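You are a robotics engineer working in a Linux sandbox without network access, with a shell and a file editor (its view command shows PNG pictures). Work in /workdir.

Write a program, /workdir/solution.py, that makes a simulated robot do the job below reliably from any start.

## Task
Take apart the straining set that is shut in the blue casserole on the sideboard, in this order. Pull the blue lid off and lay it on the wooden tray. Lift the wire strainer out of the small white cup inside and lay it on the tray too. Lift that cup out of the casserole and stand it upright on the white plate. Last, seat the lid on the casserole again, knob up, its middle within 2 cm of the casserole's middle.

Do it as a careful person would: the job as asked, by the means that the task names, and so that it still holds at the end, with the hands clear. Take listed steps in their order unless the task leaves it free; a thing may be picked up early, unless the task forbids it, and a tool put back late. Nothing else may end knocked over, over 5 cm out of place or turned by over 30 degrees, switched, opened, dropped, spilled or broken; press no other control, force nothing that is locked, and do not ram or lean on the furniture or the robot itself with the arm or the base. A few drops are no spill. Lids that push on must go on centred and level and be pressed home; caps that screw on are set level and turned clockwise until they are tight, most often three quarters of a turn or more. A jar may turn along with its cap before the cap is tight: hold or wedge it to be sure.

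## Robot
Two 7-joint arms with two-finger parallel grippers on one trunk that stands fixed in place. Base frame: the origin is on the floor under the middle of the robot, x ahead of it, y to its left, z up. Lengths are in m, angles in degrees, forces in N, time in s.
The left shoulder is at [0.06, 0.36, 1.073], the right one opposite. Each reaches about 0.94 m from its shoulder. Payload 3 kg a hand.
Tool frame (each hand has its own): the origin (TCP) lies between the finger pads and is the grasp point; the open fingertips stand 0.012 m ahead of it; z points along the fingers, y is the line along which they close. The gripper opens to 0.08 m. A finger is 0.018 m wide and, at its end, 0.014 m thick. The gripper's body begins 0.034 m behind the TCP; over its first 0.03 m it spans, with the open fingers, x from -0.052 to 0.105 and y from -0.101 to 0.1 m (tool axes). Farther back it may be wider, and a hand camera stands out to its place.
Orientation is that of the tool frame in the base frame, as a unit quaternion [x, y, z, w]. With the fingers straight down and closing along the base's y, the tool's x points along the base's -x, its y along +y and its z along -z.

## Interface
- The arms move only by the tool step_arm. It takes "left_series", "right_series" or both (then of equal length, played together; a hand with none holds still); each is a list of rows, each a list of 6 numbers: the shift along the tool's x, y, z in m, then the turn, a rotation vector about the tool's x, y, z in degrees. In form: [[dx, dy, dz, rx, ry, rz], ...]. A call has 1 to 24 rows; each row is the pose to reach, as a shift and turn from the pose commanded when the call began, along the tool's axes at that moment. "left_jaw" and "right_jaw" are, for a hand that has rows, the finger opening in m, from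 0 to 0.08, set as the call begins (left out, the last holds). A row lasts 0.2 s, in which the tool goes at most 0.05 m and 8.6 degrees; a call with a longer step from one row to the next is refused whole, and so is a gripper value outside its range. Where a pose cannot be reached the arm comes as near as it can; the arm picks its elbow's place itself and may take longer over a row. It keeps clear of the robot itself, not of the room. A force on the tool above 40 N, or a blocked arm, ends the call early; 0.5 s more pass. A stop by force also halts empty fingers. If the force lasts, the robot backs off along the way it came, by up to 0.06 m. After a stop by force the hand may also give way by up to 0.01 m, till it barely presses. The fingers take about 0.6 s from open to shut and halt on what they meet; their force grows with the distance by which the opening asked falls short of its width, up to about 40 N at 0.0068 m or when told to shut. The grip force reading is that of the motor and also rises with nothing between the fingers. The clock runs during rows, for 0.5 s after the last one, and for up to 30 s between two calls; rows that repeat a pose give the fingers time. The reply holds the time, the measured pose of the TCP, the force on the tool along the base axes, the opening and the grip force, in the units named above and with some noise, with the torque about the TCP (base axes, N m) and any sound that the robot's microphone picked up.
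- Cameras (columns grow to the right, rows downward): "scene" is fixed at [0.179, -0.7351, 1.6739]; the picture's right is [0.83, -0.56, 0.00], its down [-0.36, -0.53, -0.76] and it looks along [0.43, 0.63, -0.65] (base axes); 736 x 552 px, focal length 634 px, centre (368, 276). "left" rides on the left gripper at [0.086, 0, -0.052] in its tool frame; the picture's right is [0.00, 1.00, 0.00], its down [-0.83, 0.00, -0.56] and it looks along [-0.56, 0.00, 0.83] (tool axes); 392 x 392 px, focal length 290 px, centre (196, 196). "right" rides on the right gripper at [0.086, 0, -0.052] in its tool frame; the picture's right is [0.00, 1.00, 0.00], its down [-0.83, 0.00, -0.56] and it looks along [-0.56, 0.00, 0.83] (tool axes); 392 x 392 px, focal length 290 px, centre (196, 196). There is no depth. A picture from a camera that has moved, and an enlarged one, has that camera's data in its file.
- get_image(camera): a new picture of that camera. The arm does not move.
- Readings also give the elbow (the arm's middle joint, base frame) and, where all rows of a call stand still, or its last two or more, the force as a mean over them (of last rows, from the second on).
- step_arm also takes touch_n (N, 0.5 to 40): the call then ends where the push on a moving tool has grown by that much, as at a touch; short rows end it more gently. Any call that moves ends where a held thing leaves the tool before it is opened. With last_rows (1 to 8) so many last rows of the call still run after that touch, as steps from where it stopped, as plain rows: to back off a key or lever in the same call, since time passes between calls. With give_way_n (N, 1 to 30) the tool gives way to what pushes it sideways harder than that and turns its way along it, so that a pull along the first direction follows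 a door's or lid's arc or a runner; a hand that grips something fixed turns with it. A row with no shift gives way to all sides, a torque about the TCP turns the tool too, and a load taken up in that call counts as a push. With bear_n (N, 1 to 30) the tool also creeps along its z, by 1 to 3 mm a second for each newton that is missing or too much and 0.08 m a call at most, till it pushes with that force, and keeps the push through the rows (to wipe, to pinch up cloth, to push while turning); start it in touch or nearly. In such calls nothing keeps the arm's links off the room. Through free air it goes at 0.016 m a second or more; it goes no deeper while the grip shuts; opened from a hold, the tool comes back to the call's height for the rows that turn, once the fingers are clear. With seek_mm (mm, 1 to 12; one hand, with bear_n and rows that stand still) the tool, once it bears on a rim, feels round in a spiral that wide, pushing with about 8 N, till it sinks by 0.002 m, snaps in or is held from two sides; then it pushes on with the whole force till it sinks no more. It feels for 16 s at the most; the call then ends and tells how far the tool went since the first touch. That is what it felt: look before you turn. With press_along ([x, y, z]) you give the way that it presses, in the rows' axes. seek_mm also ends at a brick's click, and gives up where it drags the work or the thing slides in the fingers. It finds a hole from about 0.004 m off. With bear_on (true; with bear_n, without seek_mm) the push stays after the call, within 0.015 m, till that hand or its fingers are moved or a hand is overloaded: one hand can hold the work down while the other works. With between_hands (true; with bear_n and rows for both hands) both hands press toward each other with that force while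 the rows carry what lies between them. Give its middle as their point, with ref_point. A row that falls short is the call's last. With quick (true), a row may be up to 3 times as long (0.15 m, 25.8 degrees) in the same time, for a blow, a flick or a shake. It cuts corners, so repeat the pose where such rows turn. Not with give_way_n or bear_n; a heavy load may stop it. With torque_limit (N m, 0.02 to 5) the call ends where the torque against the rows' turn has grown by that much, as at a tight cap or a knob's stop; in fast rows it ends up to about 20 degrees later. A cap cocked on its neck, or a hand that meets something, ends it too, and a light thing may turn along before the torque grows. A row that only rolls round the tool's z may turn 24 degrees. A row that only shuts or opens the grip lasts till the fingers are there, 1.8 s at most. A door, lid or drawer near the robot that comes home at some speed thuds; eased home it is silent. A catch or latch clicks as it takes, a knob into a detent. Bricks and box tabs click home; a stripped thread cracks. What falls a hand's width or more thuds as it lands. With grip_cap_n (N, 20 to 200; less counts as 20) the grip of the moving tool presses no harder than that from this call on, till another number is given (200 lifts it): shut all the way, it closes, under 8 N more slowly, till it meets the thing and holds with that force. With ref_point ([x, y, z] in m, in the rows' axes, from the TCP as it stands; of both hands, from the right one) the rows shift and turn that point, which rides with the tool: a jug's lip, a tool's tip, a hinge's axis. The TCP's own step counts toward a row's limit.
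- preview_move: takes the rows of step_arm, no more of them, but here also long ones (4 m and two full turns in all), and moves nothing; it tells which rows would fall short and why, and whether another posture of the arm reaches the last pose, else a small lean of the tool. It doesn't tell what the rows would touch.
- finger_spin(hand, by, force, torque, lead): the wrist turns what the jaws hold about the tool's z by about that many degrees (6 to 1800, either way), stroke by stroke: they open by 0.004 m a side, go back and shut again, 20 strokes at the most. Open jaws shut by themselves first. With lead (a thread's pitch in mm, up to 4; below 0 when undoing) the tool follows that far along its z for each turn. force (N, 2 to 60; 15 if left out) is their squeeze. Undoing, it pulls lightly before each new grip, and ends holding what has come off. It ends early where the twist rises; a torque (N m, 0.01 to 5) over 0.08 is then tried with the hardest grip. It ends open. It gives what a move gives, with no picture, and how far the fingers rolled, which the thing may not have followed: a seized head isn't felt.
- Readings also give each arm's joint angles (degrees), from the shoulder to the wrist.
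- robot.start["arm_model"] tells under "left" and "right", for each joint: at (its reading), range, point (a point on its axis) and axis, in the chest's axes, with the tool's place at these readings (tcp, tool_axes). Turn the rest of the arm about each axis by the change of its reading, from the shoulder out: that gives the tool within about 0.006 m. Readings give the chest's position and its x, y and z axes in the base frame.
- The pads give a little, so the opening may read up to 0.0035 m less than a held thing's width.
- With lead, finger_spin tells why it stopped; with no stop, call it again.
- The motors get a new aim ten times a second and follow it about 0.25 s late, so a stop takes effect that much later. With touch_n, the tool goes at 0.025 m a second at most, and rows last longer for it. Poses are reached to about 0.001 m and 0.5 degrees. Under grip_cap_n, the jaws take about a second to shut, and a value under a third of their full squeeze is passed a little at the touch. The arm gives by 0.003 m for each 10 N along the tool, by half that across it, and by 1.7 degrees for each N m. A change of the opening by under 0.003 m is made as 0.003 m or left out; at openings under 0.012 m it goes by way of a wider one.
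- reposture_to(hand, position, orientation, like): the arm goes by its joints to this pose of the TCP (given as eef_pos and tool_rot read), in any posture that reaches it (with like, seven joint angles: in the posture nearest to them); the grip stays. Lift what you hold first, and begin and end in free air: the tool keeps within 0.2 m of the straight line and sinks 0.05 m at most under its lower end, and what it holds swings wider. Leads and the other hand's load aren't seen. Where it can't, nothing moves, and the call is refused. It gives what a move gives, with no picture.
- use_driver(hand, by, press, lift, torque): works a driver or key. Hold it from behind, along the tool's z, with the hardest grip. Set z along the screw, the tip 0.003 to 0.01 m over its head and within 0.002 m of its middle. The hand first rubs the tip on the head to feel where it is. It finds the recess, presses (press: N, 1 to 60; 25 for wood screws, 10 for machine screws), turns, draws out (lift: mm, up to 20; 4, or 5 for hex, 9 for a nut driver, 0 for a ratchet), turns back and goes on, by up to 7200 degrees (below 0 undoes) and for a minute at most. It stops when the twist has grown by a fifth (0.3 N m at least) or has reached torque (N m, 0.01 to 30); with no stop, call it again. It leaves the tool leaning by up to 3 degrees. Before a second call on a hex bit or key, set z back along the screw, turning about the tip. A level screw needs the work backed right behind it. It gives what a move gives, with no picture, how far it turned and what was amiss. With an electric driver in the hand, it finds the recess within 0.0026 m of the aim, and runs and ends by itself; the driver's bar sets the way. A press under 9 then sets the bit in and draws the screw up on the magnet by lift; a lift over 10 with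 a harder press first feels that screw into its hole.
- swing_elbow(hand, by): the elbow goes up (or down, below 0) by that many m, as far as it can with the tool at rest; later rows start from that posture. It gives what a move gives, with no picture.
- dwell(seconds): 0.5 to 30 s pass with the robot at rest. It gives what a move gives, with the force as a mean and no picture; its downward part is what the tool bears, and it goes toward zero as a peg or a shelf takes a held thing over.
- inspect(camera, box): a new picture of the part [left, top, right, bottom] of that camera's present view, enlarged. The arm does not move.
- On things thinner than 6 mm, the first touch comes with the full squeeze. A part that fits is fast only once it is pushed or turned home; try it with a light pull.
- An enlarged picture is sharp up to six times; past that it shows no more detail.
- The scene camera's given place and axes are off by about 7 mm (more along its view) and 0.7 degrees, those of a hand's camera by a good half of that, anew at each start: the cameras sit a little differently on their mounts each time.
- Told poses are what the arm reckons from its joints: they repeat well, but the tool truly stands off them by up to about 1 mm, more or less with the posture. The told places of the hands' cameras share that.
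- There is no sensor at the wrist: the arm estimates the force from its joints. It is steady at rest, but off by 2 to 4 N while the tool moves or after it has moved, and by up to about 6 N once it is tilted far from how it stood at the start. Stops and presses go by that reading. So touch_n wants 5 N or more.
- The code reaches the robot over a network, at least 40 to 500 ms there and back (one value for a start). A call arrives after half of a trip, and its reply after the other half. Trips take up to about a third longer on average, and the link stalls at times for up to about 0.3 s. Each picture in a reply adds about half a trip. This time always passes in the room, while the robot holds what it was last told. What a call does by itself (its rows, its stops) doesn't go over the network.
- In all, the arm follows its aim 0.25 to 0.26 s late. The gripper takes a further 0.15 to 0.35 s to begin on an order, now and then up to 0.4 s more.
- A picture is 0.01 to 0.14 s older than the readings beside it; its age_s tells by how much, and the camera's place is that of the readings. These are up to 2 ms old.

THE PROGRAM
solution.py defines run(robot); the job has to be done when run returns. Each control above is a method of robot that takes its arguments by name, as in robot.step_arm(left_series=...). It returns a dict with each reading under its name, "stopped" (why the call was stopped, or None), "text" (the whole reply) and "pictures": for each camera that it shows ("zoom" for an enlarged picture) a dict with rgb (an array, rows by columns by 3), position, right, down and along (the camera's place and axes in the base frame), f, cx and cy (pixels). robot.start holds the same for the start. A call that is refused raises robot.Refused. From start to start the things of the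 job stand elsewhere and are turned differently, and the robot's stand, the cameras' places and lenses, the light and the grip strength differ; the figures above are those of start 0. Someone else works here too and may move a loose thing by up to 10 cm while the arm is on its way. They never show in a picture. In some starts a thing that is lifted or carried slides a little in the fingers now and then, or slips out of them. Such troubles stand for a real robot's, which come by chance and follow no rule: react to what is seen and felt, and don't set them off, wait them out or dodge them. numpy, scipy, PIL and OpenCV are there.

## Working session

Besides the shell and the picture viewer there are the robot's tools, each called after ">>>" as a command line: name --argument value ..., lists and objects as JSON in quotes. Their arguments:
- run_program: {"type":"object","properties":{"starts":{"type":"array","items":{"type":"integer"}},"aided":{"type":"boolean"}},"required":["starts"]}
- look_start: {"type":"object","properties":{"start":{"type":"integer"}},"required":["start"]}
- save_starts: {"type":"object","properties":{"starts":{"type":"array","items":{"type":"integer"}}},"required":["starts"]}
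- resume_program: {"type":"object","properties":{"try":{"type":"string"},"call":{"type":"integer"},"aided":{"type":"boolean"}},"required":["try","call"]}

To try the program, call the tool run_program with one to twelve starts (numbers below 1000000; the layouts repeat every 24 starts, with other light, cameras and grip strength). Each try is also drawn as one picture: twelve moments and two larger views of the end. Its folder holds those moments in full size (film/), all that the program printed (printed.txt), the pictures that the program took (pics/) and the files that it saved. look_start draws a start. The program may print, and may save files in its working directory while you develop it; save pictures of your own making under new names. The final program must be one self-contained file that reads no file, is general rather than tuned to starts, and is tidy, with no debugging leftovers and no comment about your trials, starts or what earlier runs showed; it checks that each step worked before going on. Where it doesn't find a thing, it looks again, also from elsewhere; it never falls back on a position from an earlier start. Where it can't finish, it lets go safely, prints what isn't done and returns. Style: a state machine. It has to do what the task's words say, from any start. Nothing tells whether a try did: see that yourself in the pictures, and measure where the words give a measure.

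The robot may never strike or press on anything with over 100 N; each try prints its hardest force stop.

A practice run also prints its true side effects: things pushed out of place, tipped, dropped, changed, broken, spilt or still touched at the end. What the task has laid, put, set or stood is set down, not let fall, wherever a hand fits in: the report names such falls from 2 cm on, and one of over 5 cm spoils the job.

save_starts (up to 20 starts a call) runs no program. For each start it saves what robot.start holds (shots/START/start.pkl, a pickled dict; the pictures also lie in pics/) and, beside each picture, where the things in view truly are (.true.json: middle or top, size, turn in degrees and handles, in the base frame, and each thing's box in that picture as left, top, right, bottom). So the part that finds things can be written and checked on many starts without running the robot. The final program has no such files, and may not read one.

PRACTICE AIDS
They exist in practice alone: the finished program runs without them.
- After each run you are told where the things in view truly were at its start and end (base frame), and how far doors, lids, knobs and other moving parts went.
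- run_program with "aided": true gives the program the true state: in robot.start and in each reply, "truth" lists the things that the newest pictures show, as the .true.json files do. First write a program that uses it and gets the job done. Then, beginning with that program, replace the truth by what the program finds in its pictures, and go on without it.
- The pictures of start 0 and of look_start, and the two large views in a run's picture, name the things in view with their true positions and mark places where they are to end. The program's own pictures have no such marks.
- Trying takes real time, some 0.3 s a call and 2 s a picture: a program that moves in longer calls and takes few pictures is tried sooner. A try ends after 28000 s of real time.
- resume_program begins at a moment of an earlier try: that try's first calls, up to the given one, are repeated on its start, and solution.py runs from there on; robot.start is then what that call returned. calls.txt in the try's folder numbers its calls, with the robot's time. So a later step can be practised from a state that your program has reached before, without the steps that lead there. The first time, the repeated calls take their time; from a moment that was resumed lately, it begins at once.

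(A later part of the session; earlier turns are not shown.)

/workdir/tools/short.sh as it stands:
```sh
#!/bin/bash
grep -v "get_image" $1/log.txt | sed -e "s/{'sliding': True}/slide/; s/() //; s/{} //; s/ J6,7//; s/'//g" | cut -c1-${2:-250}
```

View /workdir/start0/pics/000_scene.png

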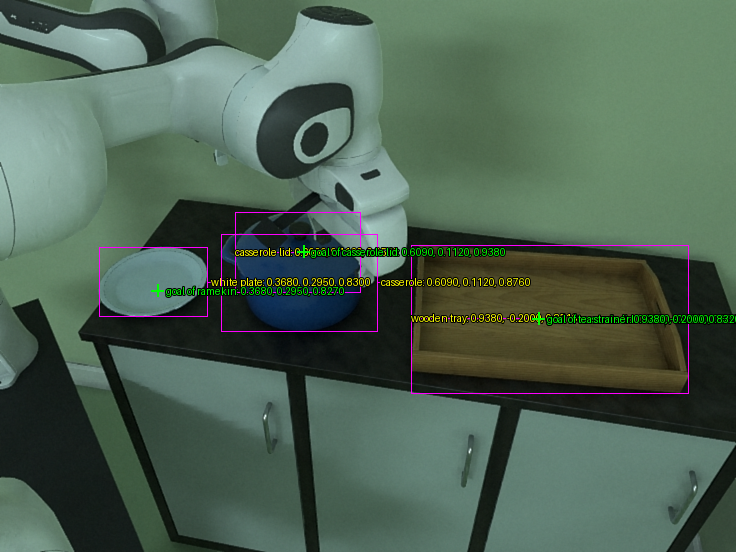

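```bash
cd /workdir && ls runs && ls runs/006_start4 && bash tools/short.sh runs/006_start4 210 | head -150
```

```text
003_start6
004_start0
004_start1
004_start10
004_start2
004_start20
004_start21
004_start3
004_start4
004_start5
004_start7
004_start8
004_start9
005_start6
006_start1
006_start20
006_start4
calls.txt
film
film.png
log.txt
pics
printed.txt
rec.pkl
solution.py
== SURVEY lay the lid on the tray t=0
  LOCATE lid views [0, 1, 2] r 0.80 {sliding: True, rough: True} -> ok [0.6484 0.0389 0.9335 | 0.0 0.0 0.0] score 1.25 sup 0.83 seen 1.18 true [0.66, 0.04, 0.954] [0.924, 0.985] tilt 0 err -11.6 -1.1 0.4s
  LOCATE plate views [0, 1, 2] r 0.80 {sliding: True, rough: True} -> ok [0.7405 0.3902 0.8400 | 0.0 0.0 0.0] score 2.24 sup 0.91 seen 1.83 true [0.752, 0.395, 0.83] [0.82, 0.841] tilt 0 err -11.5 -4.8 0.3s
  LOCATE tray views [0, 1, 2] r 0.80 {sliding: True, rough: True} -> ok [0.6618 -0.3242 0.8200 | 6.5 0.0 0.0] score 1.76 sup 0.80 seen 0.58 true [0.669, -0.324, 0.851] [0.82, 0.882] tilt 0 err -7.2 -0.2 2.0s
== CALIBRATE lay the lid on the tray t=0
  #4 t5.4 right rows 9 pos [0.2931, -0.3165, 1.2514] F [0.9, -0.6, 0.2] w 0.0800 g 0 [86.7, -46.7] 
  #5 t7.4 left rows 6 pos [0.6582, 0.3866, 1.0376] F [-0.8, 0.0, 2.9] w 0.0800 g 0 [59.8, -1.0] 
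  #8 t9.3 right rows 2 pos [0.3081, -0.3273, 1.2526] F [-0.8, -1.3, 1.0] w 0.0800 g 0 [83.9, -39.8] 
  #9 t12.5 left rows 12 pos [0.6377, 0.0904, 1.1284] F [-1.6, -0.2, 1.6] w 0.0800 g 0 [81.4, -48.1] 
  #11 t15.1 left rows 8 pos [0.6026, 0.0645, 1.1308] F [0.7, 1.1, 2.4] w 0.0800 g 0 [83.1, 1.2] 
  #13 t17.9 left rows 8 pos [0.599, 0.0188, 1.1292] F [-1.5, 1.8, 2.1] w 0.0800 g 0 [80.9, 52.7] 
  #16 t22.0 left rows 13 pos [0.2928, 0.3172, 1.2511] F [-0.3, 1.3, -0.7] w 0.0800 g 0 [86.9, -40.9] 
  #17 t25.1 right rows 12 pos [0.5373, -0.2635, 1.1852] F [0.6, -1.5, -0.2] w 0.0800 g 0 [83.9, 34.3] 
  #19 t28.1 right rows 9 pos [0.5461, -0.3997, 1.1863] F [1.0, 0.4, 0.6] w 0.0800 g 0 [83.6, -36.5] 
  #22 t30.3 left rows 3 pos [0.3144, 0.3349, 1.2529] F [-1.7, 0.8, 1.4] w 0.0800 g 0 [82.1, -29.1] 
  #23 t33.4 right rows 12 pos [0.5977, 0.0527, 1.1279] F [0.0, -0.6, -0.7] w 0.0800 g 0 [85.8, 56.3] 
  #25 t36.2 right rows 8 pos [0.6051, 0.0096, 1.1298] F [0.8, -0.3, -0.8] w 0.0800 g 0 [87.3, 5.1] 
  #27 t38.9 right rows 8 pos [0.6423, -0.0138, 1.1296] F [-0.3, -1.3, 0.4] w 0.0800 g 0 [87.3, -44.0] 
  LOCATE lid views [5] r 0.06 slide -> ok [0.6563 0.0451 0.9335 | 0.0 0.0 0.0] score 1.39 sup 0.99 seen 1.00 true [0.66, 0.04, 0.954] [0.924, 0.985] tilt 0 err -3.7 5.1 0.1s
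  LOCATE lid views [6] r 0.06 slide -> ok [0.6523 0.0402 0.9335 | 0.0 0.0 0.0] score 1.42 sup 0.99 seen 1.00 true [0.66, 0.04, 0.954] [0.924, 0.985] tilt 0 err -7.7 0.2 0.1s
  LOCATE lid views [7] r 0.06 slide -> ok [0.6538 0.0338 0.9335 | 0.0 0.0 0.0] score 1.41 sup 0.95 seen 1.00 true [0.66, 0.04, 0.954] [0.924, 0.985] tilt 0 err -6.2 -6.2 0.1s
  LOCATE lid views [8] r 0.06 slide -> ok [0.6462 0.0406 0.9335 | 0.0 0.0 0.0] score 1.58 sup 0.98 seen 1.00 true [0.66, 0.04, 0.954] [0.924, 0.985] tilt 0 err -13.8 0.6 0.1s
  LOCATE lid views [11] r 0.06 slide -> ok [0.6462 0.0404 0.9335 | 0.0 0.0 0.0] score 1.58 sup 0.99 seen 1.00 true [0.66, 0.04, 0.954] [0.924, 0.985] tilt 0 err -13.8 0.4 0.1s
  LOCATE lid views [12] r 0.06 slide -> ok [0.6547 0.0407 0.9335 | 0.0 0.0 0.0] score 1.41 sup 0.74 seen 1.00 true [0.66, 0.04, 0.954] [0.924, 0.985] tilt 0 err -5.3 0.7 0.1s
  LOCATE lid views [13] r 0.06 slide -> ok [0.6563 0.0369 0.9335 | 0.0 0.0 0.0] score 1.44 sup 0.92 seen 1.00 true [0.66, 0.04, 0.954] [0.924, 0.985] tilt 0 err -3.7 -3.1 0.1s
  LOCATE lid views [14] r 0.06 slide -> ok [0.6614 0.0362 0.9335 | 0.0 0.0 0.0] score 1.33 sup 0.70 seen 1.00 true [0.66, 0.04, 0.954] [0.924, 0.985] tilt 0 err 1.4 -3.8 0.1s
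  LOCATE lid views [15] r 0.06 slide -> ok [0.6461 0.0405 0.9335 | 0.0 0.0 0.0] score 1.58 sup 0.99 seen 1.00 true [0.66, 0.04, 0.954] [0.924, 0.985] tilt 0 err -13.9 0.5 0.1s
  LOCATE plate views [3] r 0.06 slide -> MISS [0.7433 0.3910 0.8400 | 0.0 0.0 0.0] score 2.06 sup 0.67 seen 1.00 true [0.752, 0.395, 0.83] [0.82, 0.841] tilt 0 err -8.7 -4.0 0.1s
  LOCATE plate views [4] r 0.06 slide -> ok [0.7366 0.3890 0.8400 | 0.0 0.0 0.0] score 2.05 sup 1.00 seen 0.63 true [0.752, 0.395, 0.83] [0.82, 0.841] tilt 0 err -15.4 -6.0 0.2s
  LOCATE plate views [8] r 0.06 slide -> ok [0.7377 0.3890 0.8400 | 0.0 0.0 0.0] score 2.26 sup 1.00 seen 1.00 true [0.752, 0.395, 0.83] [0.82, 0.841] tilt 0 err -14.3 -6.0 0.1s
  LOCATE plate views [11] r 0.06 slide -> ok [0.7376 0.3890 0.8400 | 0.0 0.0 0.0] score 2.26 sup 1.00 seen 1.00 true [0.752, 0.395, 0.83] [0.82, 0.841] tilt 0 err -14.4 -6.0 0.1s
  LOCATE plate views [13] r 0.06 slide -> ok [0.7469 0.3916 0.8400 | 0.0 0.0 0.0] score 1.88 sup 1.00 seen 0.50 true [0.752, 0.395, 0.83] [0.82, 0.841] tilt 0 err -5.1 -3.4 0.1s
  LOCATE plate views [14] r 0.06 slide -> ok [0.7505 0.3879 0.8400 | 0.0 0.0 0.0] score 2.26 sup 1.00 seen 1.00 true [0.752, 0.395, 0.83] [0.82, 0.841] tilt 0 err -1.5 -7.1 0.1s
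  LOCATE plate views [15] r 0.06 slide -> ok [0.7375 0.3890 0.8400 | 0.0 0.0 0.0] score 2.26 sup 1.00 seen 1.00 true [0.752, 0.395, 0.83] [0.82, 0.841] tilt 0 err -14.5 -6.0 0.1s
  LOCATE tray views [4] r 0.06 slide -> ok [0.6462 -0.3125 0.8200 | 5.3 0.0 0.0] score 1.84 sup 0.56 seen 0.49 true [0.669, -0.324, 0.851] [0.82, 0.882] tilt 0 err -22.8 11.5 0.1s
  LOCATE tray views [9] r 0.06 slide -> ok [0.6646 -0.3211 0.8200 | 6.5 0.0 0.0] score 1.88 sup 1.00 seen 0.46 true [0.669, -0.324, 0.851] [0.82, 0.882] tilt 0 err -4.4 2.9 0.1s
  LOCATE tray views [10] r 0.06 slide -> ok [0.6646 -0.3266 0.8200 | 6.4 0.0 0.0] score 1.86 sup 1.00 seen 0.44 true [0.669, -0.324, 0.851] [0.82, 0.882] tilt 0 err -4.4 -2.6 0.1s
  LOCATE tray views [11] r 0.06 slide -> ok [0.6475 -0.3232 0.8200 | 6.0 0.0 0.0] score 1.84 sup 0.58 seen 0.50 true [0.669, -0.324, 0.851] [0.82, 0.882] tilt 0 err -21.5 0.8 0.1s
  LOCATE tray views [15] r 0.06 slide -> ok [0.6477 -0.3239 0.8200 | 5.9 0.0 0.0] score 1.71 sup 0.58 seen 0.38 true [0.669, -0.324, 0.851] [0.82, 0.882] tilt 0 err -21.3 0.1 0.1s
  mounts {scene: [0.0045 -0.0022 -0.0140 | -0.1 -0.9 -0.0], left: [0.0021 0.0067 0.0010 | -0.3 0.0 0.0], right: [-0.0002 -0.0011 0.0047 | -0.1 0.0 -0.7]}
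  layout {lid: [0.6598 0.0394 0.9335 | 0.0 0.0 0.0], casserole: [0.6598 0.0394 0.9310 | 0.0 0.0 0.0], plate: [0.7507 0.3948 0.8400 | 0.0 0.0 0.0], tray: [0.6696 -0.3236 0.8200 | 6.5 0.0 0.0], cup: [0.6598 0.039
== LOOK lay the lid on the tray t=39
  #30 t45.6 right rows 12 pos [0.3079, -0.3282, 1.2516] F [0.7, -0.4, 0.1] w 0.0800 g 0 [86.6, -51.7] 
  #31 t48.6 left rows 11 pos [0.648, 0.0914, 1.1297] F [-0.5, 1.4, -0.1] w 0.0800 g 0 [81.7, -52.2] 
  #33 t51.3 left rows 8 pos [0.6136, 0.0636, 1.1294] F [1.4, 1.8, 0.1] w 0.0800 g 0 [84.0, -1.1] 
  #35 t54.0 left rows 8 pos [0.6109, 0.0203, 1.1298] F [0.1, 1.3, 1.3] w 0.0800 g 0 [82.9, 47.8] 
  LOCATE lid views [16, 17, 18] r 0.12 -> ok [0.6599 0.0393 0.9334 | 0.0 -0.2 -0.0] score 1.58 sup 0.99 seen 3.00 true [0.66, 0.04, 0.954] [0.924, 0.985] tilt 0 err -0.1 -0.7 0.3s
  plan right cost 0.0 hold [0.0000 0.0000 0.0420 | 180.0 0.0 180.0] grasp [0.6598 0.0393 0.9754 | -150.0 0.1 -179.9] release [0.7391 -0.3156 0.8805 | -173.5 0.0 -180.0] rest [0.7391 -0.3156 0.8385 | 6.5 0.0 0.0
== GRASP lay the lid on the tray t=54
  #37 t61.1 left rows 13 pos [0.2905, 0.3157, 1.2522] F [-0.7, 2.8, -0.3] w 0.0800 g 0 [88.1, -27.9] 
  #38 t62.9 right rows 5 {right_jaw: 0.076} pos [0.3087, -0.3283, 1.2516] F [-0.2, -2.3, 0.0] w 0.0762 g 0 [86.5, -51.6] 
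  #39 t66.6 right rows 15 pos [0.6611, 0.0387, 1.0047] F [-0.3, -0.3, 0.6] w 0.0762 g 0 [70.0, 15.7] 
  #40 t67.5 right rows 1 pos [0.6599, 0.039, 1.0056] F [-0.1, -0.5, -0.2] w 0.0762 g 0 [69.6, 15.7] 
  LOCATE lid views [19] r 0.02 slide -> ok [0.6609 0.0394 0.9334 | 0.0 -0.2 -0.0] score 0.95 sup 0.67 seen 0.32 true [0.66, 0.04, 0.954] [0.924, 0.985] tilt 0 err 0.9 -0.6 0.1s
  #42 t70.2 right rows 7 {touch_n: 7.0} pos [0.6588, 0.039, 0.9756] F [1.1, -0.8, 0.6] w 0.0762 g 0 [66.2, 15.9] 
  #43 t72.5 right rows 5 {right_jaw: 0.0} pos [0.6587, 0.0392, 0.9759] F [0.2, -1.0, 3.2] w 0.0403 g 38 [65.8, 15.7] 
  #44 t73.9 right rows 3 pos [0.6605, 0.0395, 1.0038] F [0.7, -1.1, -12.0] w 0.0403 g 39 [69.9, 15.3] 
== CARRY lay the lid on the tray t=74
  #45 t77.7 right rows 15 pos [0.7403, -0.3162, 1.0073] F [-0.2, -0.6, -12.3] w 0.0403 g 38 [63.7, 5.9] 
  #46 t78.6 right rows 1 pos [0.7395, -0.315, 1.0055] F [0.6, -0.7, -11.5] w 0.0403 g 38 [63.5, 6.5] 
  LOCATE lid views [20, 21, 22] r 0.00 -> ok [0.7423 -0.3155 0.9573 | 6.6 -0.2 0.2] score 1.27 sup 0.90 seen 1.58 true [0.741, -0.315, 0.982] [0.951, 1.012] tilt 0 err 1.3 -0.5 0.2s
  LOCATE tray views [20, 21, 22] r 0.12 slide -> ok [0.6710 -0.3247 0.8200 | 6.5 0.0 0.0] score 1.63 sup 0.63 seen 1.08 true [0.669, -0.324, 0.851] [0.82, 0.882] tilt 0 err 2.0 -0.7 0.3s
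  #50 t83.7 right rows 1 pos [0.7361, -0.315, 1.0047] F [0.7, -0.5, -12.8] w 0.0403 g 39 [63.1, 7.0] 
  LOCATE lid views [23, 24, 25] r 0.00 -> ok [0.7388 -0.3156 0.9559 | 6.0 -0.3 0.5] score 1.28 sup 0.89 seen 1.58 true [0.737, -0.315, 0.981] [0.95, 1.012] tilt 0 err 1.8 -0.6 0.2s
  LOCATE tray views [23, 24, 25] r 0.12 slide -> ok [0.6708 -0.3239 0.8200 | 6.8 0.0 0.0] score 1.63 sup 0.62 seen 1.07 true [0.669, -0.324, 0.851] [0.82, 0.882] tilt 0 err 1.8 0.1 0.3s
  plan right cost 0.0 hold [-0.0025 0.0010 0.0482 | 179.9 -0.2 -179.5] grasp [0.6598 0.0393 0.9754 | -150.0 0.1 -179.9] release [0.7365 -0.3149 0.8867 | -173.5 -0.2 -179.5] rest [0.7391 -0.3156 0.8385 | 6.5 0.0
== SET_DOWN lay the lid on the tray t=84
  #54 t90.9 right rows 24 {touch_n: 7.0} pos [0.7362, -0.315, 0.8868] F [0.1, -0.8, -10.5] w 0.0403 g 38 [50.7, 9.0] 
  #55 t92.0 right rows 2 pos [0.7364, -0.3152, 0.8848] F [0.5, -0.6, -10.4] w 0.0403 g 39 [50.5, 9.0] 
  #56 t93.2 right rows 2 pos [0.7364, -0.3144, 0.8837] F [0.4, -1.1, -10.1] w 0.0403 g 38 [50.5, 9.1] 
  #57 t94.3 right rows 2 pos [0.7367, -0.3144, 0.8827] F [-0.4, -1.0, -6.8] w 0.0403 g 39 [50.2, 9.0] 
  #58 t95.5 right rows 2 pos [0.7359, -0.3144, 0.8827] F [0.8, -2.1, -6.1] w 0.0403 g 38 [50.2, 9.0] 
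  #59 t96.6 right rows 2 pos [0.7358, -0.3144, 0.8827] F [-1.2, -1.6, 0.2] w 0.0403 g 39 [50.2, 9.0] 
  #60 t97.8 right rows 2 pos [0.7358, -0.3144, 0.8827] F [-0.7, -2.2, 3.9] w 0.0403 g 39 [50.2, 9.0] 
  #61 t101.2 right rows 5 {right_jaw: 0.076} pos [0.7348, -0.3147, 0.8828] F [0.2, -0.7, 1.0] w 0.0762 g 0 [50.3, 8.9] 
  #62 t102.9 right rows 5 pos [0.7358, -0.3142, 0.9999] F [-0.7, 0.0, -0.9] w 0.0762 g 0 [62.7, 6.1] 
  #63 t104.0 right rows 1 pos [0.7351, -0.3141, 1.0054] F [0.1, -0.6, 0.1] w 0.0762 g 0 [63.2, 5.6] 
== CHECK lay the lid on the tray t=104
  #64 t104.9 left rows 1 pos [0.2965, 0.3189, 1.2522] F [-2.1, 1.0, 0.7] w 0.0800 g 0 [87.1, -25.1] 
  #65 t106.7 right rows 5 {right_jaw: 0.08} pos [0.735, -0.3141, 1.0053] F [0.3, -0.8, 0.2] w 0.0800 g 0 [63.2, 5.6] 
  #66 t109.0 right rows 8 pos [0.702, -0.2772, 1.0311] F [1.3, -1.3, 0.4] w 0.0800 g 0 [68.2, 55.2] 
  #68 t111.8 right rows 8 pos [0.6864, -0.3188, 1.0303] F [0.1, 0.0, 0.7] w 0.0800 g 0 [71.5, 6.1] 
  #70 t114.6 right rows 8 pos [0.7072, -0.3572, 1.0303] F [0.1, 0.4, -0.4] w 0.0800 g 0 [70.7, -41.7] 
  LOCATE lid views [26, 27, 28] r 0.12 -> ok [0.7359 -0.3146 0.8382 | 0.0 -0.3 0.1] score 1.63 sup 0.98 seen 3.00 true [0.736, -0.314, 0.859] [0.829, 0.889] tilt 0 err -0.1 -0.6 0.4s
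  layout {lid: [0.7359 -0.3146 0.8382 | 0.0 -0.3 0.1], casserole: [0.6599 0.0393 0.9310 | 0.0 0.0 0.0], plate: [0.7507 0.3948 0.8400 | 0.0 0.0 0.0], tray: [0.6696 -0.3236 0.8200 | 6.5 0.0 0.0], cup: [0.6599 0.0
== LOOK lay the strainer on the tray t=115
  #72 t118.6 right rows 12 pos [0.3079, -0.327, 1.2539] F [0.0, -0.5, 0.3] w 0.0800 g 0 [92.5, -63.4] 
  #73 t122.6 left rows 12 pos [0.649, 0.0912, 1.0724] F [-1.3, -0.6, 0.5] w 0.0800 g 0 [74.1, -58.6] 
  #75 t126.0 left rows 8 pos [0.6134, 0.0639, 1.0722] F [0.4, 0.5, 2.3] w 0.0800 g 0 [77.6, -8.5] 
  #77 t128.7 left rows 8 pos [0.6108, 0.0191, 1.0713] F [-1.6, 2.6, 0.2] w 0.0800 g 0 [77.1, 39.7] 
  LOCATE strainer views [29, 30, 31] r 0.12 -> ok [0.6151 -0.0006 0.9070 | 90.5 22.1 -3.4] score 1.02 sup 0.74 seen 3.00 true [0.615, 0.044, 0.89] [0.854, 0.925] tilt 8 err 0.1 -44.6 1.9s
  LOCATE casserole views [29, 30, 31] r 0.12 slide -> ok [0.6590 0.0396 0.9310 | 0.0 0.0 0.0] score 0.79 sup 0.94 seen 2.76 true [0.66, 0.04, 0.876] [0.82, 0.931] tilt 0 err -1.0 -0.4 0.3s
  LOCATE cup views [29, 30, 31] r 0.12 slide -> ok [0.6158 0.0382 0.8720 | 0.0 0.0 0.0] score 0.50 sup 0.62 seen 3.00 true [0.615, 0.04, 0.849] [0.826, 0.872] tilt 0 err 0.8 -1.8 0.1s
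  plan right cost 2.2 hold [0.0580 0.0000 0.0030 | 180.0 24.0 180.0] grasp [0.6144 0.0543 0.8880 | -98.9 0.1 158.2] release [0.5770 -0.3419 0.8524 | -93.5 11.0 -180.0] rest [0.5735 -0.3990 0.8625 | 86.5 13.0 0.
== GRASP lay the strainer on the tray t=129
  #79 t135.4 left rows 13 pos [0.2918, 0.3157, 1.2514] F [0.4, 2.4, 0.7] w 0.0800 g 0 [93.5, -12.0] 
  #80 t137.9 right rows 5 {right_jaw: 0.032} pos [0.3082, -0.3275, 1.253] F [0.8, -0.3, 0.3] w 0.0326 g 0 [92.4, -63.3] 
  #81 t141.4 right rows 14 pos [0.6139, 0.0545, 1.0046] F [1.1, -0.8, 0.9] w 0.0326 g 0 [90.3, -35.8] 
  LOCATE strainer views [32] r 0.02 slide -> ok [0.6126 -0.0001 0.9070 | 88.7 22.0 -4.1] score 1.05 sup 0.77 seen 0.87 true [0.615, 0.044, 0.89] [0.854, 0.925] tilt 8 err -2.4 -44.1 0.1s
  #83 t147.1 right rows 24 {touch_n: 7.0} pos [0.6139, 0.0549, 0.9076] F [1.9, -1.2, 0.9] w 0.0326 g 0 [80.0, -36.1] STOP stopped in row 22 (right hand): the force on the tool changed by as much as was asked; t
     extra {stopped in row 22 (right hand): "the force on the tool changed by as much as was asked; the commanded pose now lies on the rows line, as far along as the tool got"}
  #84 t148.7 right rows 4 {touch_n: 7.0} pos [0.6146, 0.0536, 0.8887] F [0.6, -0.7, 1.4] w 0.0326 g 0 [78.2, -36.4] 
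  #85 t151.0 right rows 5 {right_jaw: 0.0} pos [0.6146, 0.0536, 0.8887] F [0.6, -0.9, 1.0] w 0.0166 g 39 [78.9, -36.5] 
  #86 t154.2 right rows 12 pos [0.6143, 0.0542, 1.005] F [1.4, -0.7, -1.1] w 0.0166 g 40 [89.6, -35.5] 
== CARRY lay the strainer on the tray t=154
  #87 t158.1 right rows 16 pos [0.5775, -0.3422, 1.0065] F [0.9, -0.3, 0.7] w 0.0163 g 39 [51.4, -97.0] 
  #88 t159.0 right rows 1 pos [0.5775, -0.3414, 1.0047] F [-0.1, -0.9, 0.2] w 0.0163 g 39 [51.3, -97.1] 
  LOCATE strainer views [33, 34, 35] r 0.00 -> MISS [0.5689 -0.3970 1.0076 | 82.9 12.0 -3.3] score 0.44 sup 0.68 seen 0.73 true [0.577, -0.351, 1.004] [0.968, 1.04] tilt 25 err -8.1 -46.0 153.2s
  LOCATE tray views [33, 34, 35] r 0.12 slide -> ok [0.6704 -0.3236 0.8200 | 6.8 0.0 0.0] score 1.70 sup 0.80 seen 0.99 true [0.669, -0.324, 0.851] [0.82, 0.882] tilt 0 err 1.4 0.4 0.4s
  plan right cost 2.2 hold [0.0580 0.0000 0.0030 | 180.0 24.0 180.0] grasp [0.6144 0.0543 0.8880 | -98.9 0.1 158.2] release [0.5770 -0.3419 0.8524 | -93.5 11.0 -180.0] rest [0.5735 -0.3990 0.8625 | 86.5 13.0 0.
== SET_DOWN lay the strainer on the tray t=159
  #92 t197.1 right rows 24 {touch_n: 7.0} pos [0.5767, -0.3411, 0.8868] F [1.1, -0.9, 1.7] w 0.0163 g 39 [33.1, -84.5] 
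  #93 t199.5 right rows 7 {touch_n: 7.0} pos [0.5768, -0.3414, 0.8563] F [0.5, -2.2, 0.7] w 0.0160 g 39 [29.6, -81.9] STOP stopped in row 7 (right hand): the force on the tool changed by as much as was asked; t
     extra {stopped in row 7 (right hand): "the force on the tool changed by as much as was asked; the commanded pose now lies on the rows line, as far along as the tool got"}
  #94 t200.7 right rows 2 pos [0.5769, -0.3414, 0.8564] F [-0.3, -1.9, 3.7] w 0.0160 g 39 [29.6, -81.9] 
  #95 t202.8 right rows 5 {right_jaw: 0.032} pos [0.577, -0.3413, 0.8545] F [0.1, -1.2, 0.6] w 0.0320 g 0 [29.4, -81.7] 
  #96 t205.3 right rows 7 pos [0.5766, -0.3415, 1.0053] F [-0.4, -0.9, -0.9] w 0.0320 g 0 [51.3, -97.4] 
== CHECK lay the strainer on the tray t=205
  #97 t206.5 left rows 2 pos [0.2782, 0.3087, 1.2517] F [0.5, 3.2, -0.3] w 0.0800 g 0 [95.9, -16.2] 
  #98 t208.8 right rows 5 {right_jaw: 0.08} pos [0.5774, -0.3421, 1.0054] F [-0.3, -0.5, -0.2] w 0.0797 g 0 [51.4, -97.5] 
  #99 t213.8 right rows 21 pos [0.5427, -0.3558, 1.063] F [0.7, -0.7, 0.1] w 0.0797 g 0 [70.0, 33.1] 
  #101 t216.7 right rows 8 pos [0.5212, -0.3944, 1.062] F [0.7, -0.6, -0.2] w 0.0797 g 0 [69.4, -13.9] 
  #103 t219.5 right rows 8 pos [0.5365, -0.4363, 1.0632] F [-0.1, -0.8, 0.2] w 0.0797 g 0 [64.0, -59.2] 
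  LOCATE strainer views [36, 37, 38] r 0.12 -> ok [0.5949 -0.3954 0.8659 | 110.7 13.2 -2.0] score 1.05 sup 0.94 seen 3.00 true [0.58, -0.352, 0.853] [0.827, 0.878] tilt 3 err 14.9 -43.4 1.8s
  LOCATE lid views [36, 37, 38] r 0.12 slide -> ok [0.7358 -0.3141 0.8382 | 0.0 -0.3 0.1] score 1.38 sup 0.95 seen 2.19 true [0.736, -0.314, 0.859] [0.829, 0.889] tilt 0 err -0.2 -0.1 0.2s
  layout {lid: [0.7358 -0.3141 0.8382 | 0.0 -0.3 0.1], casserole: [0.6590 0.0396 0.9310 | 0.0 0.0 0.0], plate: [0.7507 0.3948 0.8400 | 0.0 0.0 0.0], tray: [0.6696 -0.3236 0.8200 | 6.5 0.0 0.0], cup: [0.6158 0.0
== LOOK stand the cup on the plate t=220
  #105 t224.3 right rows 8 pos [0.305, -0.3256, 1.2527] F [1.5, -1.2, -0.3] w 0.0797 g 0 [99.3, -74.7] 
  #106 t227.3 left rows 11 pos [0.6066, 0.0921, 1.0669] F [-2.2, 1.1, 2.8] w 0.0800 g 0 [79.1, -31.1] 
  #108 t230.1 left rows 8 pos [0.5702, 0.064, 1.0691] F [0.6, 1.3, 1.3] w 0.0800 g 0 [76.7, 15.5] 
  #110 t232.8 left rows 8 pos [0.5657, 0.0203, 1.0679] F [1.1, 1.7, 0.7] w 0.0800 g 0 [73.4, 68.2] 
  LOCATE cup views [39, 40, 41] r 0.12 -> ok [0.6144 0.0389 0.8738 | 0.0 0.4 1.4] score 0.71 sup 0.94 seen 3.00 true [0.615, 0.04, 0.849] [0.826, 0.872] tilt 0 err -0.6 -1.1 0.2s
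  LOCATE casserole views [39, 40, 41] r 0.12 slide -> ok [0.6613 0.0383 0.9310 | 0.0 0.0 0.0] score 0.74 sup 0.76 seen 2.44 true [0.66, 0.04, 0.876] [0.82, 0.931] tilt 0 err 1.3 -1.7 0.2s
  plan left cost 2.5 hold [0.0425 0.0000 -0.0040 | -90.0 -18.0 180.0] grasp [0.6532 0.0217 0.8691 | -113.7 -16.8 179.0] release [0.7182 0.3674 0.8690 | 130.0 -18.0 180.0] rest [0.7507 0.3948 0.8730 | -140.0 0.0
== GRASP stand the cup on the plate t=233
  #112 t235.4 right rows 2 pos [0.2932, -0.3169, 1.2527] F [0.7, -1.6, 0.9] w 0.0797 g 0 [101.3, -79.3] 
  #113 t237.9 left rows 5 {left_jaw: 0.03} pos [0.5656, 0.0201, 1.0679] F [0.5, 2.1, 0.7] w 0.0304 g 0 [73.4, 68.0] 
  #114 t240.2 left rows 7 pos [0.6531, 0.0221, 1.0039] F [-1.5, 0.6, -0.9] w 0.0304 g 0 [63.6, 105.3] 
  #115 t241.2 left rows 1 pos [0.6534, 0.0215, 1.0057] F [-1.4, 1.3, -0.7] w 0.0304 g 0 [63.2, 105.3] 
  LOCATE cup views [42] r 0.02 slide -> ok [0.6144 0.0376 0.8738 | 0.0 0.4 1.4] score 0.78 sup 0.69 seen 1.00 true [0.615, 0.04, 0.849] [0.826, 0.872] tilt 0 err -0.6 -2.4 0.1s
  #117 t247.2 left rows 24 {touch_n: 7.0} pos [0.653, 0.0218, 0.8889] F [0.2, 0.7, -0.7] w 0.0304 g 0 [52.9, 106.7] 
  #118 t248.7 left rows 4 {touch_n: 7.0} pos [0.6539, 0.0218, 0.8689] F [0.2, 1.7, 1.7] w 0.0304 g 0 [52.2, 107.8] 
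  #119 t250.9 left rows 5 {left_jaw: 0.0} pos [0.6539, 0.0221, 0.8697] F [2.1, 2.2, 3.7] w 0.0051 g 39 [53.0, 107.7] 
  #120 t254.4 left rows 14 pos [0.6528, 0.022, 1.0039] F [-0.6, 1.2, -3.9] w 0.0048 g 39 [63.9, 107.5] 
== CARRY stand the cup on the plate t=254
  #121 t258.8 left rows 18 pos [0.717, 0.3675, 1.006] F [-0.1, -2.5, -1.4] w 0.0048 g 39 [96.1, -22.6] 
  #122 t259.8 left rows 1 pos [0.7184, 0.3673, 1.0053] F [0.8, -1.9, -0.1] w 0.0048 g 39 [95.3, -22.3] 
  LOCATE cup views [43, 44, 45] r 0.00 -> ok [0.7481 0.3922 1.0034 | -139.7 -7.7 -5.8] score 0.35 sup 0.80 seen 0.42 true [0.748, 0.394, 0.983] [0.956, 1.01] tilt 4 err 0.1 -1.8 0.1s
  LOCATE plate views [43, 44, 45] r 0.12 slide -> ok [0.7519 0.3936 0.8400 | 0.0 0.0 0.0] score 2.09 sup 0.92 seen 2.22 true [0.752, 0.395, 0.83] [0.82, 0.841] tilt 0 err -0.1 -1.4 0.2s
  #126 t263.0 left rows 5 pos [0.7374, 0.3583, 1.0051] F [-1.5, -0.7, -0.4] w 0.0048 g 39 [91.0, 6.7] 
```

```bash
cd /workdir && bash tools/short.sh runs/006_start4 200 | sed -n 151,260p
```

```text
  LOCATE cup views [46, 47, 48] r 0.00 -> ok [0.7474 0.3948 1.0106 | -110.3 1.2 -3.8] score 0.41 sup 0.53 seen 0.35 true [0.752, 0.399, 0.988] [0.96, 1.017] tilt 5 err -4.6 -4.2 0.1s
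  LOCATE plate views [46, 47, 48] r 0.12 slide -> ok [0.7517 0.3957 0.8400 | 0.0 0.0 0.0] score 2.09 sup 0.88 seen 2.27 true [0.752, 0.395, 0.83] [0.82, 0.841] tilt 0 err -0.3 0.7 0.3s
  #130 t265.7 left rows 2 pos [0.7482, 0.3574, 1.0049] F [-1.6, -0.2, -2.6] w 0.0048 g 39 [87.8, 16.0] 
  LOCATE cup views [49, 50, 51] r 0.00 -> MISS [0.7500 0.3988 1.0082 | -99.9 4.3 -1.9] score 0.43 sup 0.46 seen 0.50 true [0.756, 0.399, 0.987] [0.958, 1.016] tilt 7 err -6.0 -0.2 0.1s
  LOCATE plate views [49, 50, 51] r 0.12 slide -> ok [0.7514 0.3955 0.8400 | 0.0 0.0 0.0] score 2.14 sup 0.87 seen 2.25 true [0.752, 0.395, 0.83] [0.82, 0.841] tilt 0 err -0.6 0.5 0.3s
  plan left cost 2.5 hold [0.0378 0.0036 -0.0045 | -88.0 -8.4 173.3] grasp [0.6532 0.0217 0.8691 | -113.7 -16.8 179.0] release [0.7477 0.3569 0.8685 | 172.0 -8.4 173.3] rest [0.7507 0.3948 0.8730 | -1
== SET_DOWN stand the cup on the plate t=266
  #134 t272.9 left rows 24 {touch_n: 7.0} pos [0.7466, 0.3572, 0.8876] F [-0.7, -2.2, -0.2] w 0.0048 g 39 [78.5, 20.0] 
  #135 t274.6 left rows 4 {touch_n: 7.0} pos [0.7478, 0.3562, 0.8694] F [0.2, 0.2, 0.5] w 0.0048 g 39 [77.2, 20.4] 
  #136 t275.8 left rows 2 pos [0.7479, 0.3564, 0.8693] F [0.4, 0.2, 3.2] w 0.0048 g 39 [77.5, 20.4] 
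  #137 t278.3 left rows 5 {left_jaw: 0.03} pos [0.7475, 0.3564, 0.8694] F [-0.3, 0.8, 0.3] w 0.0298 g 0 [77.3, 20.4] 
  #138 t280.3 left rows 6 pos [0.7478, 0.3571, 1.003] F [-0.5, 1.2, 0.0] w 0.0298 g 0 [89.0, 16.6] 
== CHECK stand the cup on the plate t=280
  #139 t282.9 left rows 5 {left_jaw: 0.08} pos [0.7476, 0.3567, 1.0028] F [-0.9, 1.4, 1.2] w 0.0800 g 0 [89.1, 16.7] 
  #140 t284.9 left rows 6 pos [0.7319, 0.4155, 1.075] F [-1.2, -0.5, -0.6] w 0.0800 g 0 [100.0, -27.5] 
  #142 t287.7 left rows 8 pos [0.6744, 0.3905, 1.063] F [-1.3, 1.2, 1.0] w 0.0800 g 0 [74.2, 24.8] 
  #144 t290.4 left rows 8 pos [0.7194, 0.3527, 1.0698] F [-1.6, 0.0, 0.8] w 0.0800 g 0 [80.5, 70.8] 
  LOCATE cup views [52, 53, 54] r 0.12 -> ok [0.7585 0.3982 0.8689 | 0.0 1.1 -1.4] score 0.73 sup 0.99 seen 3.00 true [0.757, 0.399, 0.847] [0.824, 0.87] tilt 0 err 1.5 -0.8 0.2s
  LOCATE plate views [52, 53, 54] r 0.12 slide -> ok [0.7518 0.3943 0.8400 | 0.0 0.0 0.0] score 2.26 sup 1.00 seen 3.00 true [0.752, 0.395, 0.83] [0.82, 0.841] tilt 0 err -0.2 -0.7 0.2s
  layout {lid: [0.7358 -0.3141 0.8382 | 0.0 -0.3 0.1], casserole: [0.6613 0.0383 0.9310 | 0.0 0.0 0.0], plate: [0.7518 0.3943 0.8400 | 0.0 0.0 0.0], tray: [0.6696 -0.3236 0.8200 | 6.5 0.0 0.0], cup: [
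== LOOK seat the lid on the casserole t=290
  #146 t292.4 right rows 2 pos [0.3083, -0.3284, 1.2523] F [-0.6, -0.7, 0.3] w 0.0797 g 0 [98.1, -71.7] 
  #147 t296.9 left rows 19 pos [0.6501, 0.0895, 1.1273] F [-0.4, 1.0, -0.8] w 0.0800 g 0 [97.0, -27.8] 
  #149 t299.7 left rows 8 pos [0.615, 0.0628, 1.127] F [0.8, 0.6, 0.0] w 0.0800 g 0 [93.5, 22.8] 
  #151 t302.4 left rows 8 pos [0.6126, 0.0183, 1.127] F [0.4, 0.9, 0.0] w 0.0800 g 0 [87.3, 71.4] 
  LOCATE casserole views [55, 56, 57] r 0.12 -> ok [0.6616 0.0392 0.9310 | 0.0 0.0 0.0] score 0.80 sup 0.67 seen 3.00 true [0.66, 0.04, 0.876] [0.82, 0.931] tilt 0 err 1.6 -0.8 0.3s
  LOCATE lid views [55, 56, 57] r 0.12 slide -> ok [0.7375 -0.3152 0.8382 | 0.0 -0.3 0.1] score 1.20 sup 0.95 seen 1.36 true [0.736, -0.314, 0.859] [0.829, 0.889] tilt 0 err 1.5 -1.2 0.3s
  #153 t306.8 left rows 12 pos [0.2965, 0.3197, 1.2518] F [0.7, 1.3, -0.9] w 0.0800 g 0 [100.2, 2.2] 
  #154 t310.3 right rows 14 pos [0.7022, -0.2772, 1.036] F [0.9, -1.9, -0.1] w 0.0797 g 0 [84.1, 26.3] 
  #156 t313.1 right rows 8 pos [0.6851, -0.3182, 1.0341] F [0.7, -0.2, 0.5] w 0.0797 g 0 [79.8, -23.1] 
  #158 t315.8 right rows 8 pos [0.7069, -0.3582, 1.0339] F [-1.6, -0.2, -0.7] w 0.0797 g 0 [74.4, -70.4] 
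  LOCATE lid views [58, 59, 60] r 0.12 -> ok [0.7358 -0.3146 0.8381 | -0.3 -0.2 0.1] score 1.63 sup 0.98 seen 3.00 true [0.736, -0.314, 0.859] [0.829, 0.889] tilt 0 err -0.2 -0.6 0.4s
  plan right cost 0.0 hold [0.0000 0.0000 0.0420 | 180.0 0.0 180.0] grasp [0.7357 -0.3147 0.8801 | 179.7 0.2 179.9] release [0.6616 0.0392 0.9755 | -150.0 0.0 -180.0] rest [0.6616 0.0392 0.9335 | 30.0
== GRASP seat the lid on the casserole t=316
  #160 t318.0 left rows 3 pos [0.3147, 0.3362, 1.2526] F [-1.8, 0.7, 1.8] w 0.0800 g 0 [98.2, 10.7] 
  #161 t319.7 right rows 5 {right_jaw: 0.076} pos [0.7066, -0.3581, 1.0341] F [-0.8, -0.7, -1.3] w 0.0755 g 0 [74.3, -70.2] 
  #162 t322.1 right rows 8 pos [0.7349, -0.3148, 1.0051] F [0.1, -1.7, -0.6] w 0.0755 g 0 [72.9, -19.9] 
  LOCATE lid views [61] r 0.02 slide -> ok [0.7358 -0.3152 0.8381 | -0.3 -0.2 0.1] score 1.55 sup 0.97 seen 0.77 true [0.736, -0.314, 0.859] [0.829, 0.889] tilt 0 err -0.2 -1.2 0.1s
  #164 t328.1 right rows 24 {touch_n: 7.0} pos [0.7359, -0.3148, 0.89] F [0.1, -0.8, 0.5] w 0.0755 g 0 [61.9, -23.6] 
  #165 t329.3 right rows 2 {touch_n: 7.0} pos [0.7361, -0.314, 0.8807] F [0.7, -0.3, 1.5] w 0.0755 g 0 [61.9, -23.1] 
  #166 t331.4 right rows 5 {right_jaw: 0.0} pos [0.736, -0.3138, 0.8804] F [0.7, -0.3, 1.3] w 0.0403 g 39 [61.9, -23.1] 
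  #167 t334.8 right rows 13 pos [0.7359, -0.3156, 1.0042] F [0.7, -1.8, -11.3] w 0.0403 g 39 [72.7, -20.1] 
== CARRY seat the lid on the casserole t=335
  #168 t338.5 right rows 15 pos [0.6605, 0.0387, 1.005] F [1.1, -1.2, -11.9] w 0.0403 g 40 [76.0, -15.9] 
  #169 t339.4 right rows 1 pos [0.6618, 0.0387, 1.0051] F [-0.3, 0.0, -11.7] w 0.0403 g 39 [75.4, -16.0] 
  LOCATE lid views [62, 63, 64] r 0.00 -> ok [0.6636 0.0414 0.9489 | 30.7 -3.2 -6.7] score 1.33 sup 0.71 seen 1.50 true [0.662, 0.039, 0.984] [0.953, 1.015] tilt 0 err 1.6 2.4 0.2s
  LOCATE casserole views [62, 63, 64] r 0.12 slide -> MISS [0.6244 -0.1522 0.9310 | 0.0 0.0 0.0] score 0.02 sup 0.32 seen 1.00 true [0.66, 0.04, 0.876] [0.82, 0.931] tilt 0 err -35.6 -192.2 0.2s
!! TROUBLE carry Trouble(the casserole is not to be seen)
== RECOVER seat the lid on the casserole t=339
  #173 t344.7 right rows 15 pos [0.7346, -0.3143, 1.005] F [1.1, -0.4, -13.1] w 0.0403 g 39 [72.9, -20.0] 
  #174 t345.7 right rows 1 pos [0.736, -0.3139, 1.0055] F [0.1, -1.2, -12.1] w 0.0403 g 39 [73.0, -19.7] 
  #175 t346.6 right rows 1 pos [0.7353, -0.3149, 1.0049] F [0.7, -0.3, -11.5] w 0.0403 g 39 [73.1, -20.0] 
  #176 t352.1 right rows 24 {touch_n: 7.0} pos [0.736, -0.3157, 0.8853] F [0.7, -0.5, -10.8] w 0.0403 g 39 [62.1, -24.3] 
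  #177 t353.3 right rows 2 {touch_n: 7.0} pos [0.736, -0.3144, 0.8804] F [1.3, -1.6, -8.8] w 0.0403 g 38 [62.2, -23.6] 
  #178 t355.5 right rows 5 {right_jaw: 0.076} pos [0.7358, -0.3143, 0.8804] F [0.7, -1.0, 0.5] w 0.0765 g 0 [62.2, -23.5] 
  #179 t357.2 right rows 5 pos [0.736, -0.3136, 1.0048] F [0.7, -0.5, -0.9] w 0.0765 g 0 [72.9, -19.5] 
== LOOK seat the lid on the casserole t=357
  #180 t360.7 right rows 13 pos [0.3081, -0.3286, 1.2514] F [0.3, -1.1, 1.3] w 0.0765 g 0 [98.6, -72.5] 
  #181 t363.7 left rows 11 pos [0.652, 0.0918, 1.1289] F [-0.6, 1.4, 1.1] w 0.0800 g 0 [97.1, -27.8] 
  #183 t366.8 left rows 8 pos [0.616, 0.0646, 1.1262] F [1.5, 2.0, 1.8] w 0.0800 g 0 [93.3, 22.0] 
  #185 t369.8 left rows 8 pos [0.6124, 0.02, 1.1271] F [-2.4, 1.2, 2.2] w 0.0800 g 0 [86.6, 71.0] 
  LOCATE casserole views [65, 66, 67] r 0.12 -> ok [0.6617 0.0395 0.9310 | 0.0 0.0 0.0] score 0.80 sup 0.68 seen 3.00 true [0.66, 0.04, 0.876] [0.82, 0.931] tilt 0 err 1.7 -0.5 0.3s
  LOCATE lid views [65, 66, 67] r 0.12 slide -> ok [0.7427 -0.3229 0.8242 | 0.2 -3.0 -6.5] score 1.07 sup 0.60 seen 1.38 true [0.736, -0.314, 0.859] [0.829, 0.889] tilt 0 err 6.7 -8.9 0.2s
  #187 t374.3 left rows 12 pos [0.2977, 0.3193, 1.2524] F [0.0, 2.7, 0.8] w 0.0800 g 0 [100.8, 2.8] 
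  #188 t376.0 right rows 5 {right_jaw: 0.08} pos [0.3078, -0.3278, 1.2517] F [-0.3, -1.7, 1.6] w 0.0800 g 0 [98.7, -72.6] 
  #189 t379.9 right rows 14 pos [0.7238, -0.3021, 1.0261] F [-0.4, -0.1, -0.2] w 0.0800 g 0 [91.3, 26.4] 
  #191 t382.6 right rows 8 pos [0.7147, -0.3249, 1.0259] F [1.0, -0.5, 0.3] w 0.0800 g 0 [91.5, -19.5] 
  #193 t385.3 right rows 8 pos [0.7253, -0.3452, 1.0249] F [0.0, 0.1, 0.0] w 0.0800 g 0 [79.8, -65.0] 
  LOCATE lid views [68, 69, 70] r 0.12 -> ok [0.7349 -0.3146 0.8378 | 0.1 -0.4 0.3] score 1.62 sup 0.98 seen 3.00 true [0.736, -0.314, 0.859] [0.829, 0.889] tilt 0 err -1.1 -0.6 0.3s
  plan right cost 0.0 hold [0.0000 0.0000 0.0420 | 180.0 0.0 180.0] grasp [0.7346 -0.3147 0.8798 | -179.9 0.4 179.7] release [0.6617 0.0395 0.9755 | -150.0 0.0 -180.0] rest [0.6617 0.0395 0.9335 | 30.
== GRASP seat the lid on the casserole t=385
  #195 t387.4 left rows 3 pos [0.3159, 0.3364, 1.2524] F [-2.2, 1.3, 1.9] w 0.0800 g 0 [98.8, 11.8] 
  #196 t389.2 right rows 5 {right_jaw: 0.076} pos [0.7257, -0.3454, 1.0248] F [-0.4, 0.2, 0.4] w 0.0762 g 0 [79.7, -64.9] 
  #197 t391.6 right rows 8 pos [0.7346, -0.3148, 1.0053] F [0.7, -1.4, 1.5] w 0.0762 g 0 [70.7, -18.5] 
  LOCATE lid views [71] r 0.02 slide -> ok [0.7355 -0.3151 0.8378 | 0.1 -0.4 0.3] score 1.55 sup 0.97 seen 0.77 true [0.736, -0.314, 0.859] [0.829, 0.889] tilt 0 err -0.5 -1.1 0.0s
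  #199 t397.5 right rows 24 {touch_n: 7.0} pos [0.7349, -0.3151, 0.8897] F [-0.1, -1.3, 0.6] w 0.0762 g 0 [59.9, -22.7] 
  #200 t398.7 right rows 2 {touch_n: 7.0} pos [0.7348, -0.3152, 0.8797] F [-0.2, -1.1, 1.1] w 0.0762 g 0 [59.1, -23.0] 
  #201 t401.4 right rows 5 {right_jaw: 0.0} pos [0.7348, -0.315, 0.8798] F [0.1, -1.6, 1.2] w 0.0403 g 39 [59.1, -23.0] 
  #202 t404.8 right rows 13 pos [0.7348, -0.3149, 1.0045] F [0.2, -1.6, -12.2] w 0.0403 g 39 [70.6, -18.6] 
== CARRY seat the lid on the casserole t=405
  #203 t408.5 right rows 15 pos [0.6611, 0.04, 1.0045] F [0.8, -1.8, -11.2] w 0.0403 g 39 [75.1, -14.1] 
  #204 t409.6 right rows 1 pos [0.6615, 0.0398, 1.0054] F [-0.2, -0.8, -11.7] w 0.0403 g 40 [74.4, -15.0] 
  LOCATE lid views [72, 73, 74] r 0.00 -> ok [0.6612 0.0461 0.9518 | 30.8 -2.1 -6.5] score 1.32 sup 0.72 seen 1.46 true [0.663, 0.04, 0.985] [0.954, 1.016] tilt 0 err -1.8 6.1 0.2s
  LOCATE casserole views [72, 73, 74] r 0.12 slide -> MISS [0.5929 -0.1907 0.9310 | 0.0 0.0 0.0] score 0.09 sup 0.29 seen 1.17 true [0.66, 0.04, 0.876] [0.82, 0.931] tilt 0 err -67.1 -230.7 0.2s
!! TROUBLE carry Trouble(the casserole is not to be seen)
== RECOVER seat the lid on the casserole t=410
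  #208 t414.9 right rows 15 pos [0.7338, -0.3149, 1.0066] F [0.3, 0.9, -11.3] w 0.0403 g 39 [70.7, -19.3] 
  #209 t415.8 right rows 1 pos [0.7354, -0.3153, 1.0051] F [0.5, -0.8, -11.4] w 0.0403 g 39 [70.8, -18.8] 
  #210 t421.4 right rows 24 {touch_n: 7.0} pos [0.7348, -0.3145, 0.8893] F [0.7, -1.3, -11.4] w 0.0403 g 39 [60.5, -22.4] 
  #211 t422.5 right rows 2 {touch_n: 7.0} pos [0.7345, -0.3149, 0.8804] F [1.3, -0.8, -10.5] w 0.0403 g 39 [59.8, -23.3] 
  #212 t424.6 right rows 5 {right_jaw: 0.076} pos [0.7345, -0.3148, 0.8804] F [1.6, -0.6, 0.4] w 0.0765 g 0 [59.9, -23.3] 
  #213 t426.4 right rows 5 pos [0.7343, -0.3151, 1.0043] F [0.9, -0.2, -0.9] w 0.0765 g 0 [70.6, -19.1] 
== LOOK seat the lid on the casserole t=426
  #214 t429.9 right rows 13 pos [0.3074, -0.3311, 1.2509] F [1.2, -1.2, 0.6] w 0.0765 g 0 [98.0, -72.3] 
  #215 t432.9 left rows 11 pos [0.6516, 0.0928, 1.1282] F [0.8, 0.5, 1.7] w 0.0800 g 0 [97.8, -27.4] 
  #217 t435.6 left rows 8 pos [0.6159, 0.0641, 1.1266] F [0.4, 0.4, 0.7] w 0.0800 g 0 [93.8, 22.9] 
  #219 t438.5 left rows 8 pos [0.6126, 0.0194, 1.1278] F [0.3, 3.1, 1.5] w 0.0800 g 0 [87.7, 71.5] 
  LOCATE casserole views [75, 76, 77] r 0.12 -> ok [0.6618 0.0395 0.9310 | 0.0 0.0 0.0] score 0.79 sup 0.66 seen 3.00 true [0.66, 0.04, 0.876] [0.82, 0.931] tilt 0 err 1.8 -0.5 0.3s
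  LOCATE lid views [75, 76, 77] r 0.12 slide -> ok [0.7414 -0.3200 0.8268 | 0.8 -2.3 -6.7] score 1.02 sup 0.65 seen 1.42 true [0.736, -0.315, 0.859] [0.829, 0.889] tilt 0 err 5.4 -5.0 0.2s
  #221 t442.5 left rows 12 pos [0.296, 0.3193, 1.2495] F [0.7, 1.2, 0.4] w 0.0800 g 0 [100.3, 2.8] 
  #222 t444.3 right rows 5 {right_jaw: 0.08} pos [0.3074, -0.3308, 1.2514] F [0.3, -1.3, 0.3] w 0.0800 g 0 [98.0, -72.2] 
  #223 t447.8 right rows 14 pos [0.7225, -0.2984, 1.0286] F [0.2, -1.8, 0.6] w 0.0800 g 0 [90.8, 27.0] 
  #225 t450.7 right rows 8 pos [0.7134, -0.3219, 1.0277] F [1.2, -0.1, 0.2] w 0.0800 g 0 [90.9, -18.9] 
  #227 t453.5 right rows 8 pos [0.7238, -0.3427, 1.0282] F [0.6, -0.1, -0.5] w 0.0800 g 0 [79.3, -63.9] 
  LOCATE lid views [78, 79, 80] r 0.12 -> ok [0.7355 -0.3151 0.8380 | 0.0 -0.3 0.2] score 1.63 sup 0.98 seen 3.00 true [0.736, -0.315, 0.859] [0.829, 0.889] tilt 0 err -0.5 -0.1 0.3s
  plan right cost 0.0 hold [0.0000 0.0000 0.0420 | 180.0 0.0 180.0] grasp [0.7352 -0.3152 0.8800 | -180.0 0.3 179.8] release [0.6618 0.0395 0.9755 | -150.0 0.0 -180.0] rest [0.6618 0.0395 0.9335 | 30.
== GRASP seat the lid on the casserole t=454
  #229 t455.6 left rows 3 pos [0.3155, 0.3357, 1.2522] F [-1.5, 2.1, 0.0] w 0.0800 g 0 [96.2, 8.4] 
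  #230 t457.3 right rows 5 {right_jaw: 0.076} pos [0.7244, -0.3426, 1.0288] F [-0.4, -0.3, -0.4] w 0.0762 g 0 [79.5, -63.8] 
  #231 t459.6 right rows 8 pos [0.7347, -0.3158, 1.0052] F [-0.4, -1.1, 0.8] w 0.0762 g 0 [70.0, -18.0] 
```

View /workdir/runs/006_start4/film.png

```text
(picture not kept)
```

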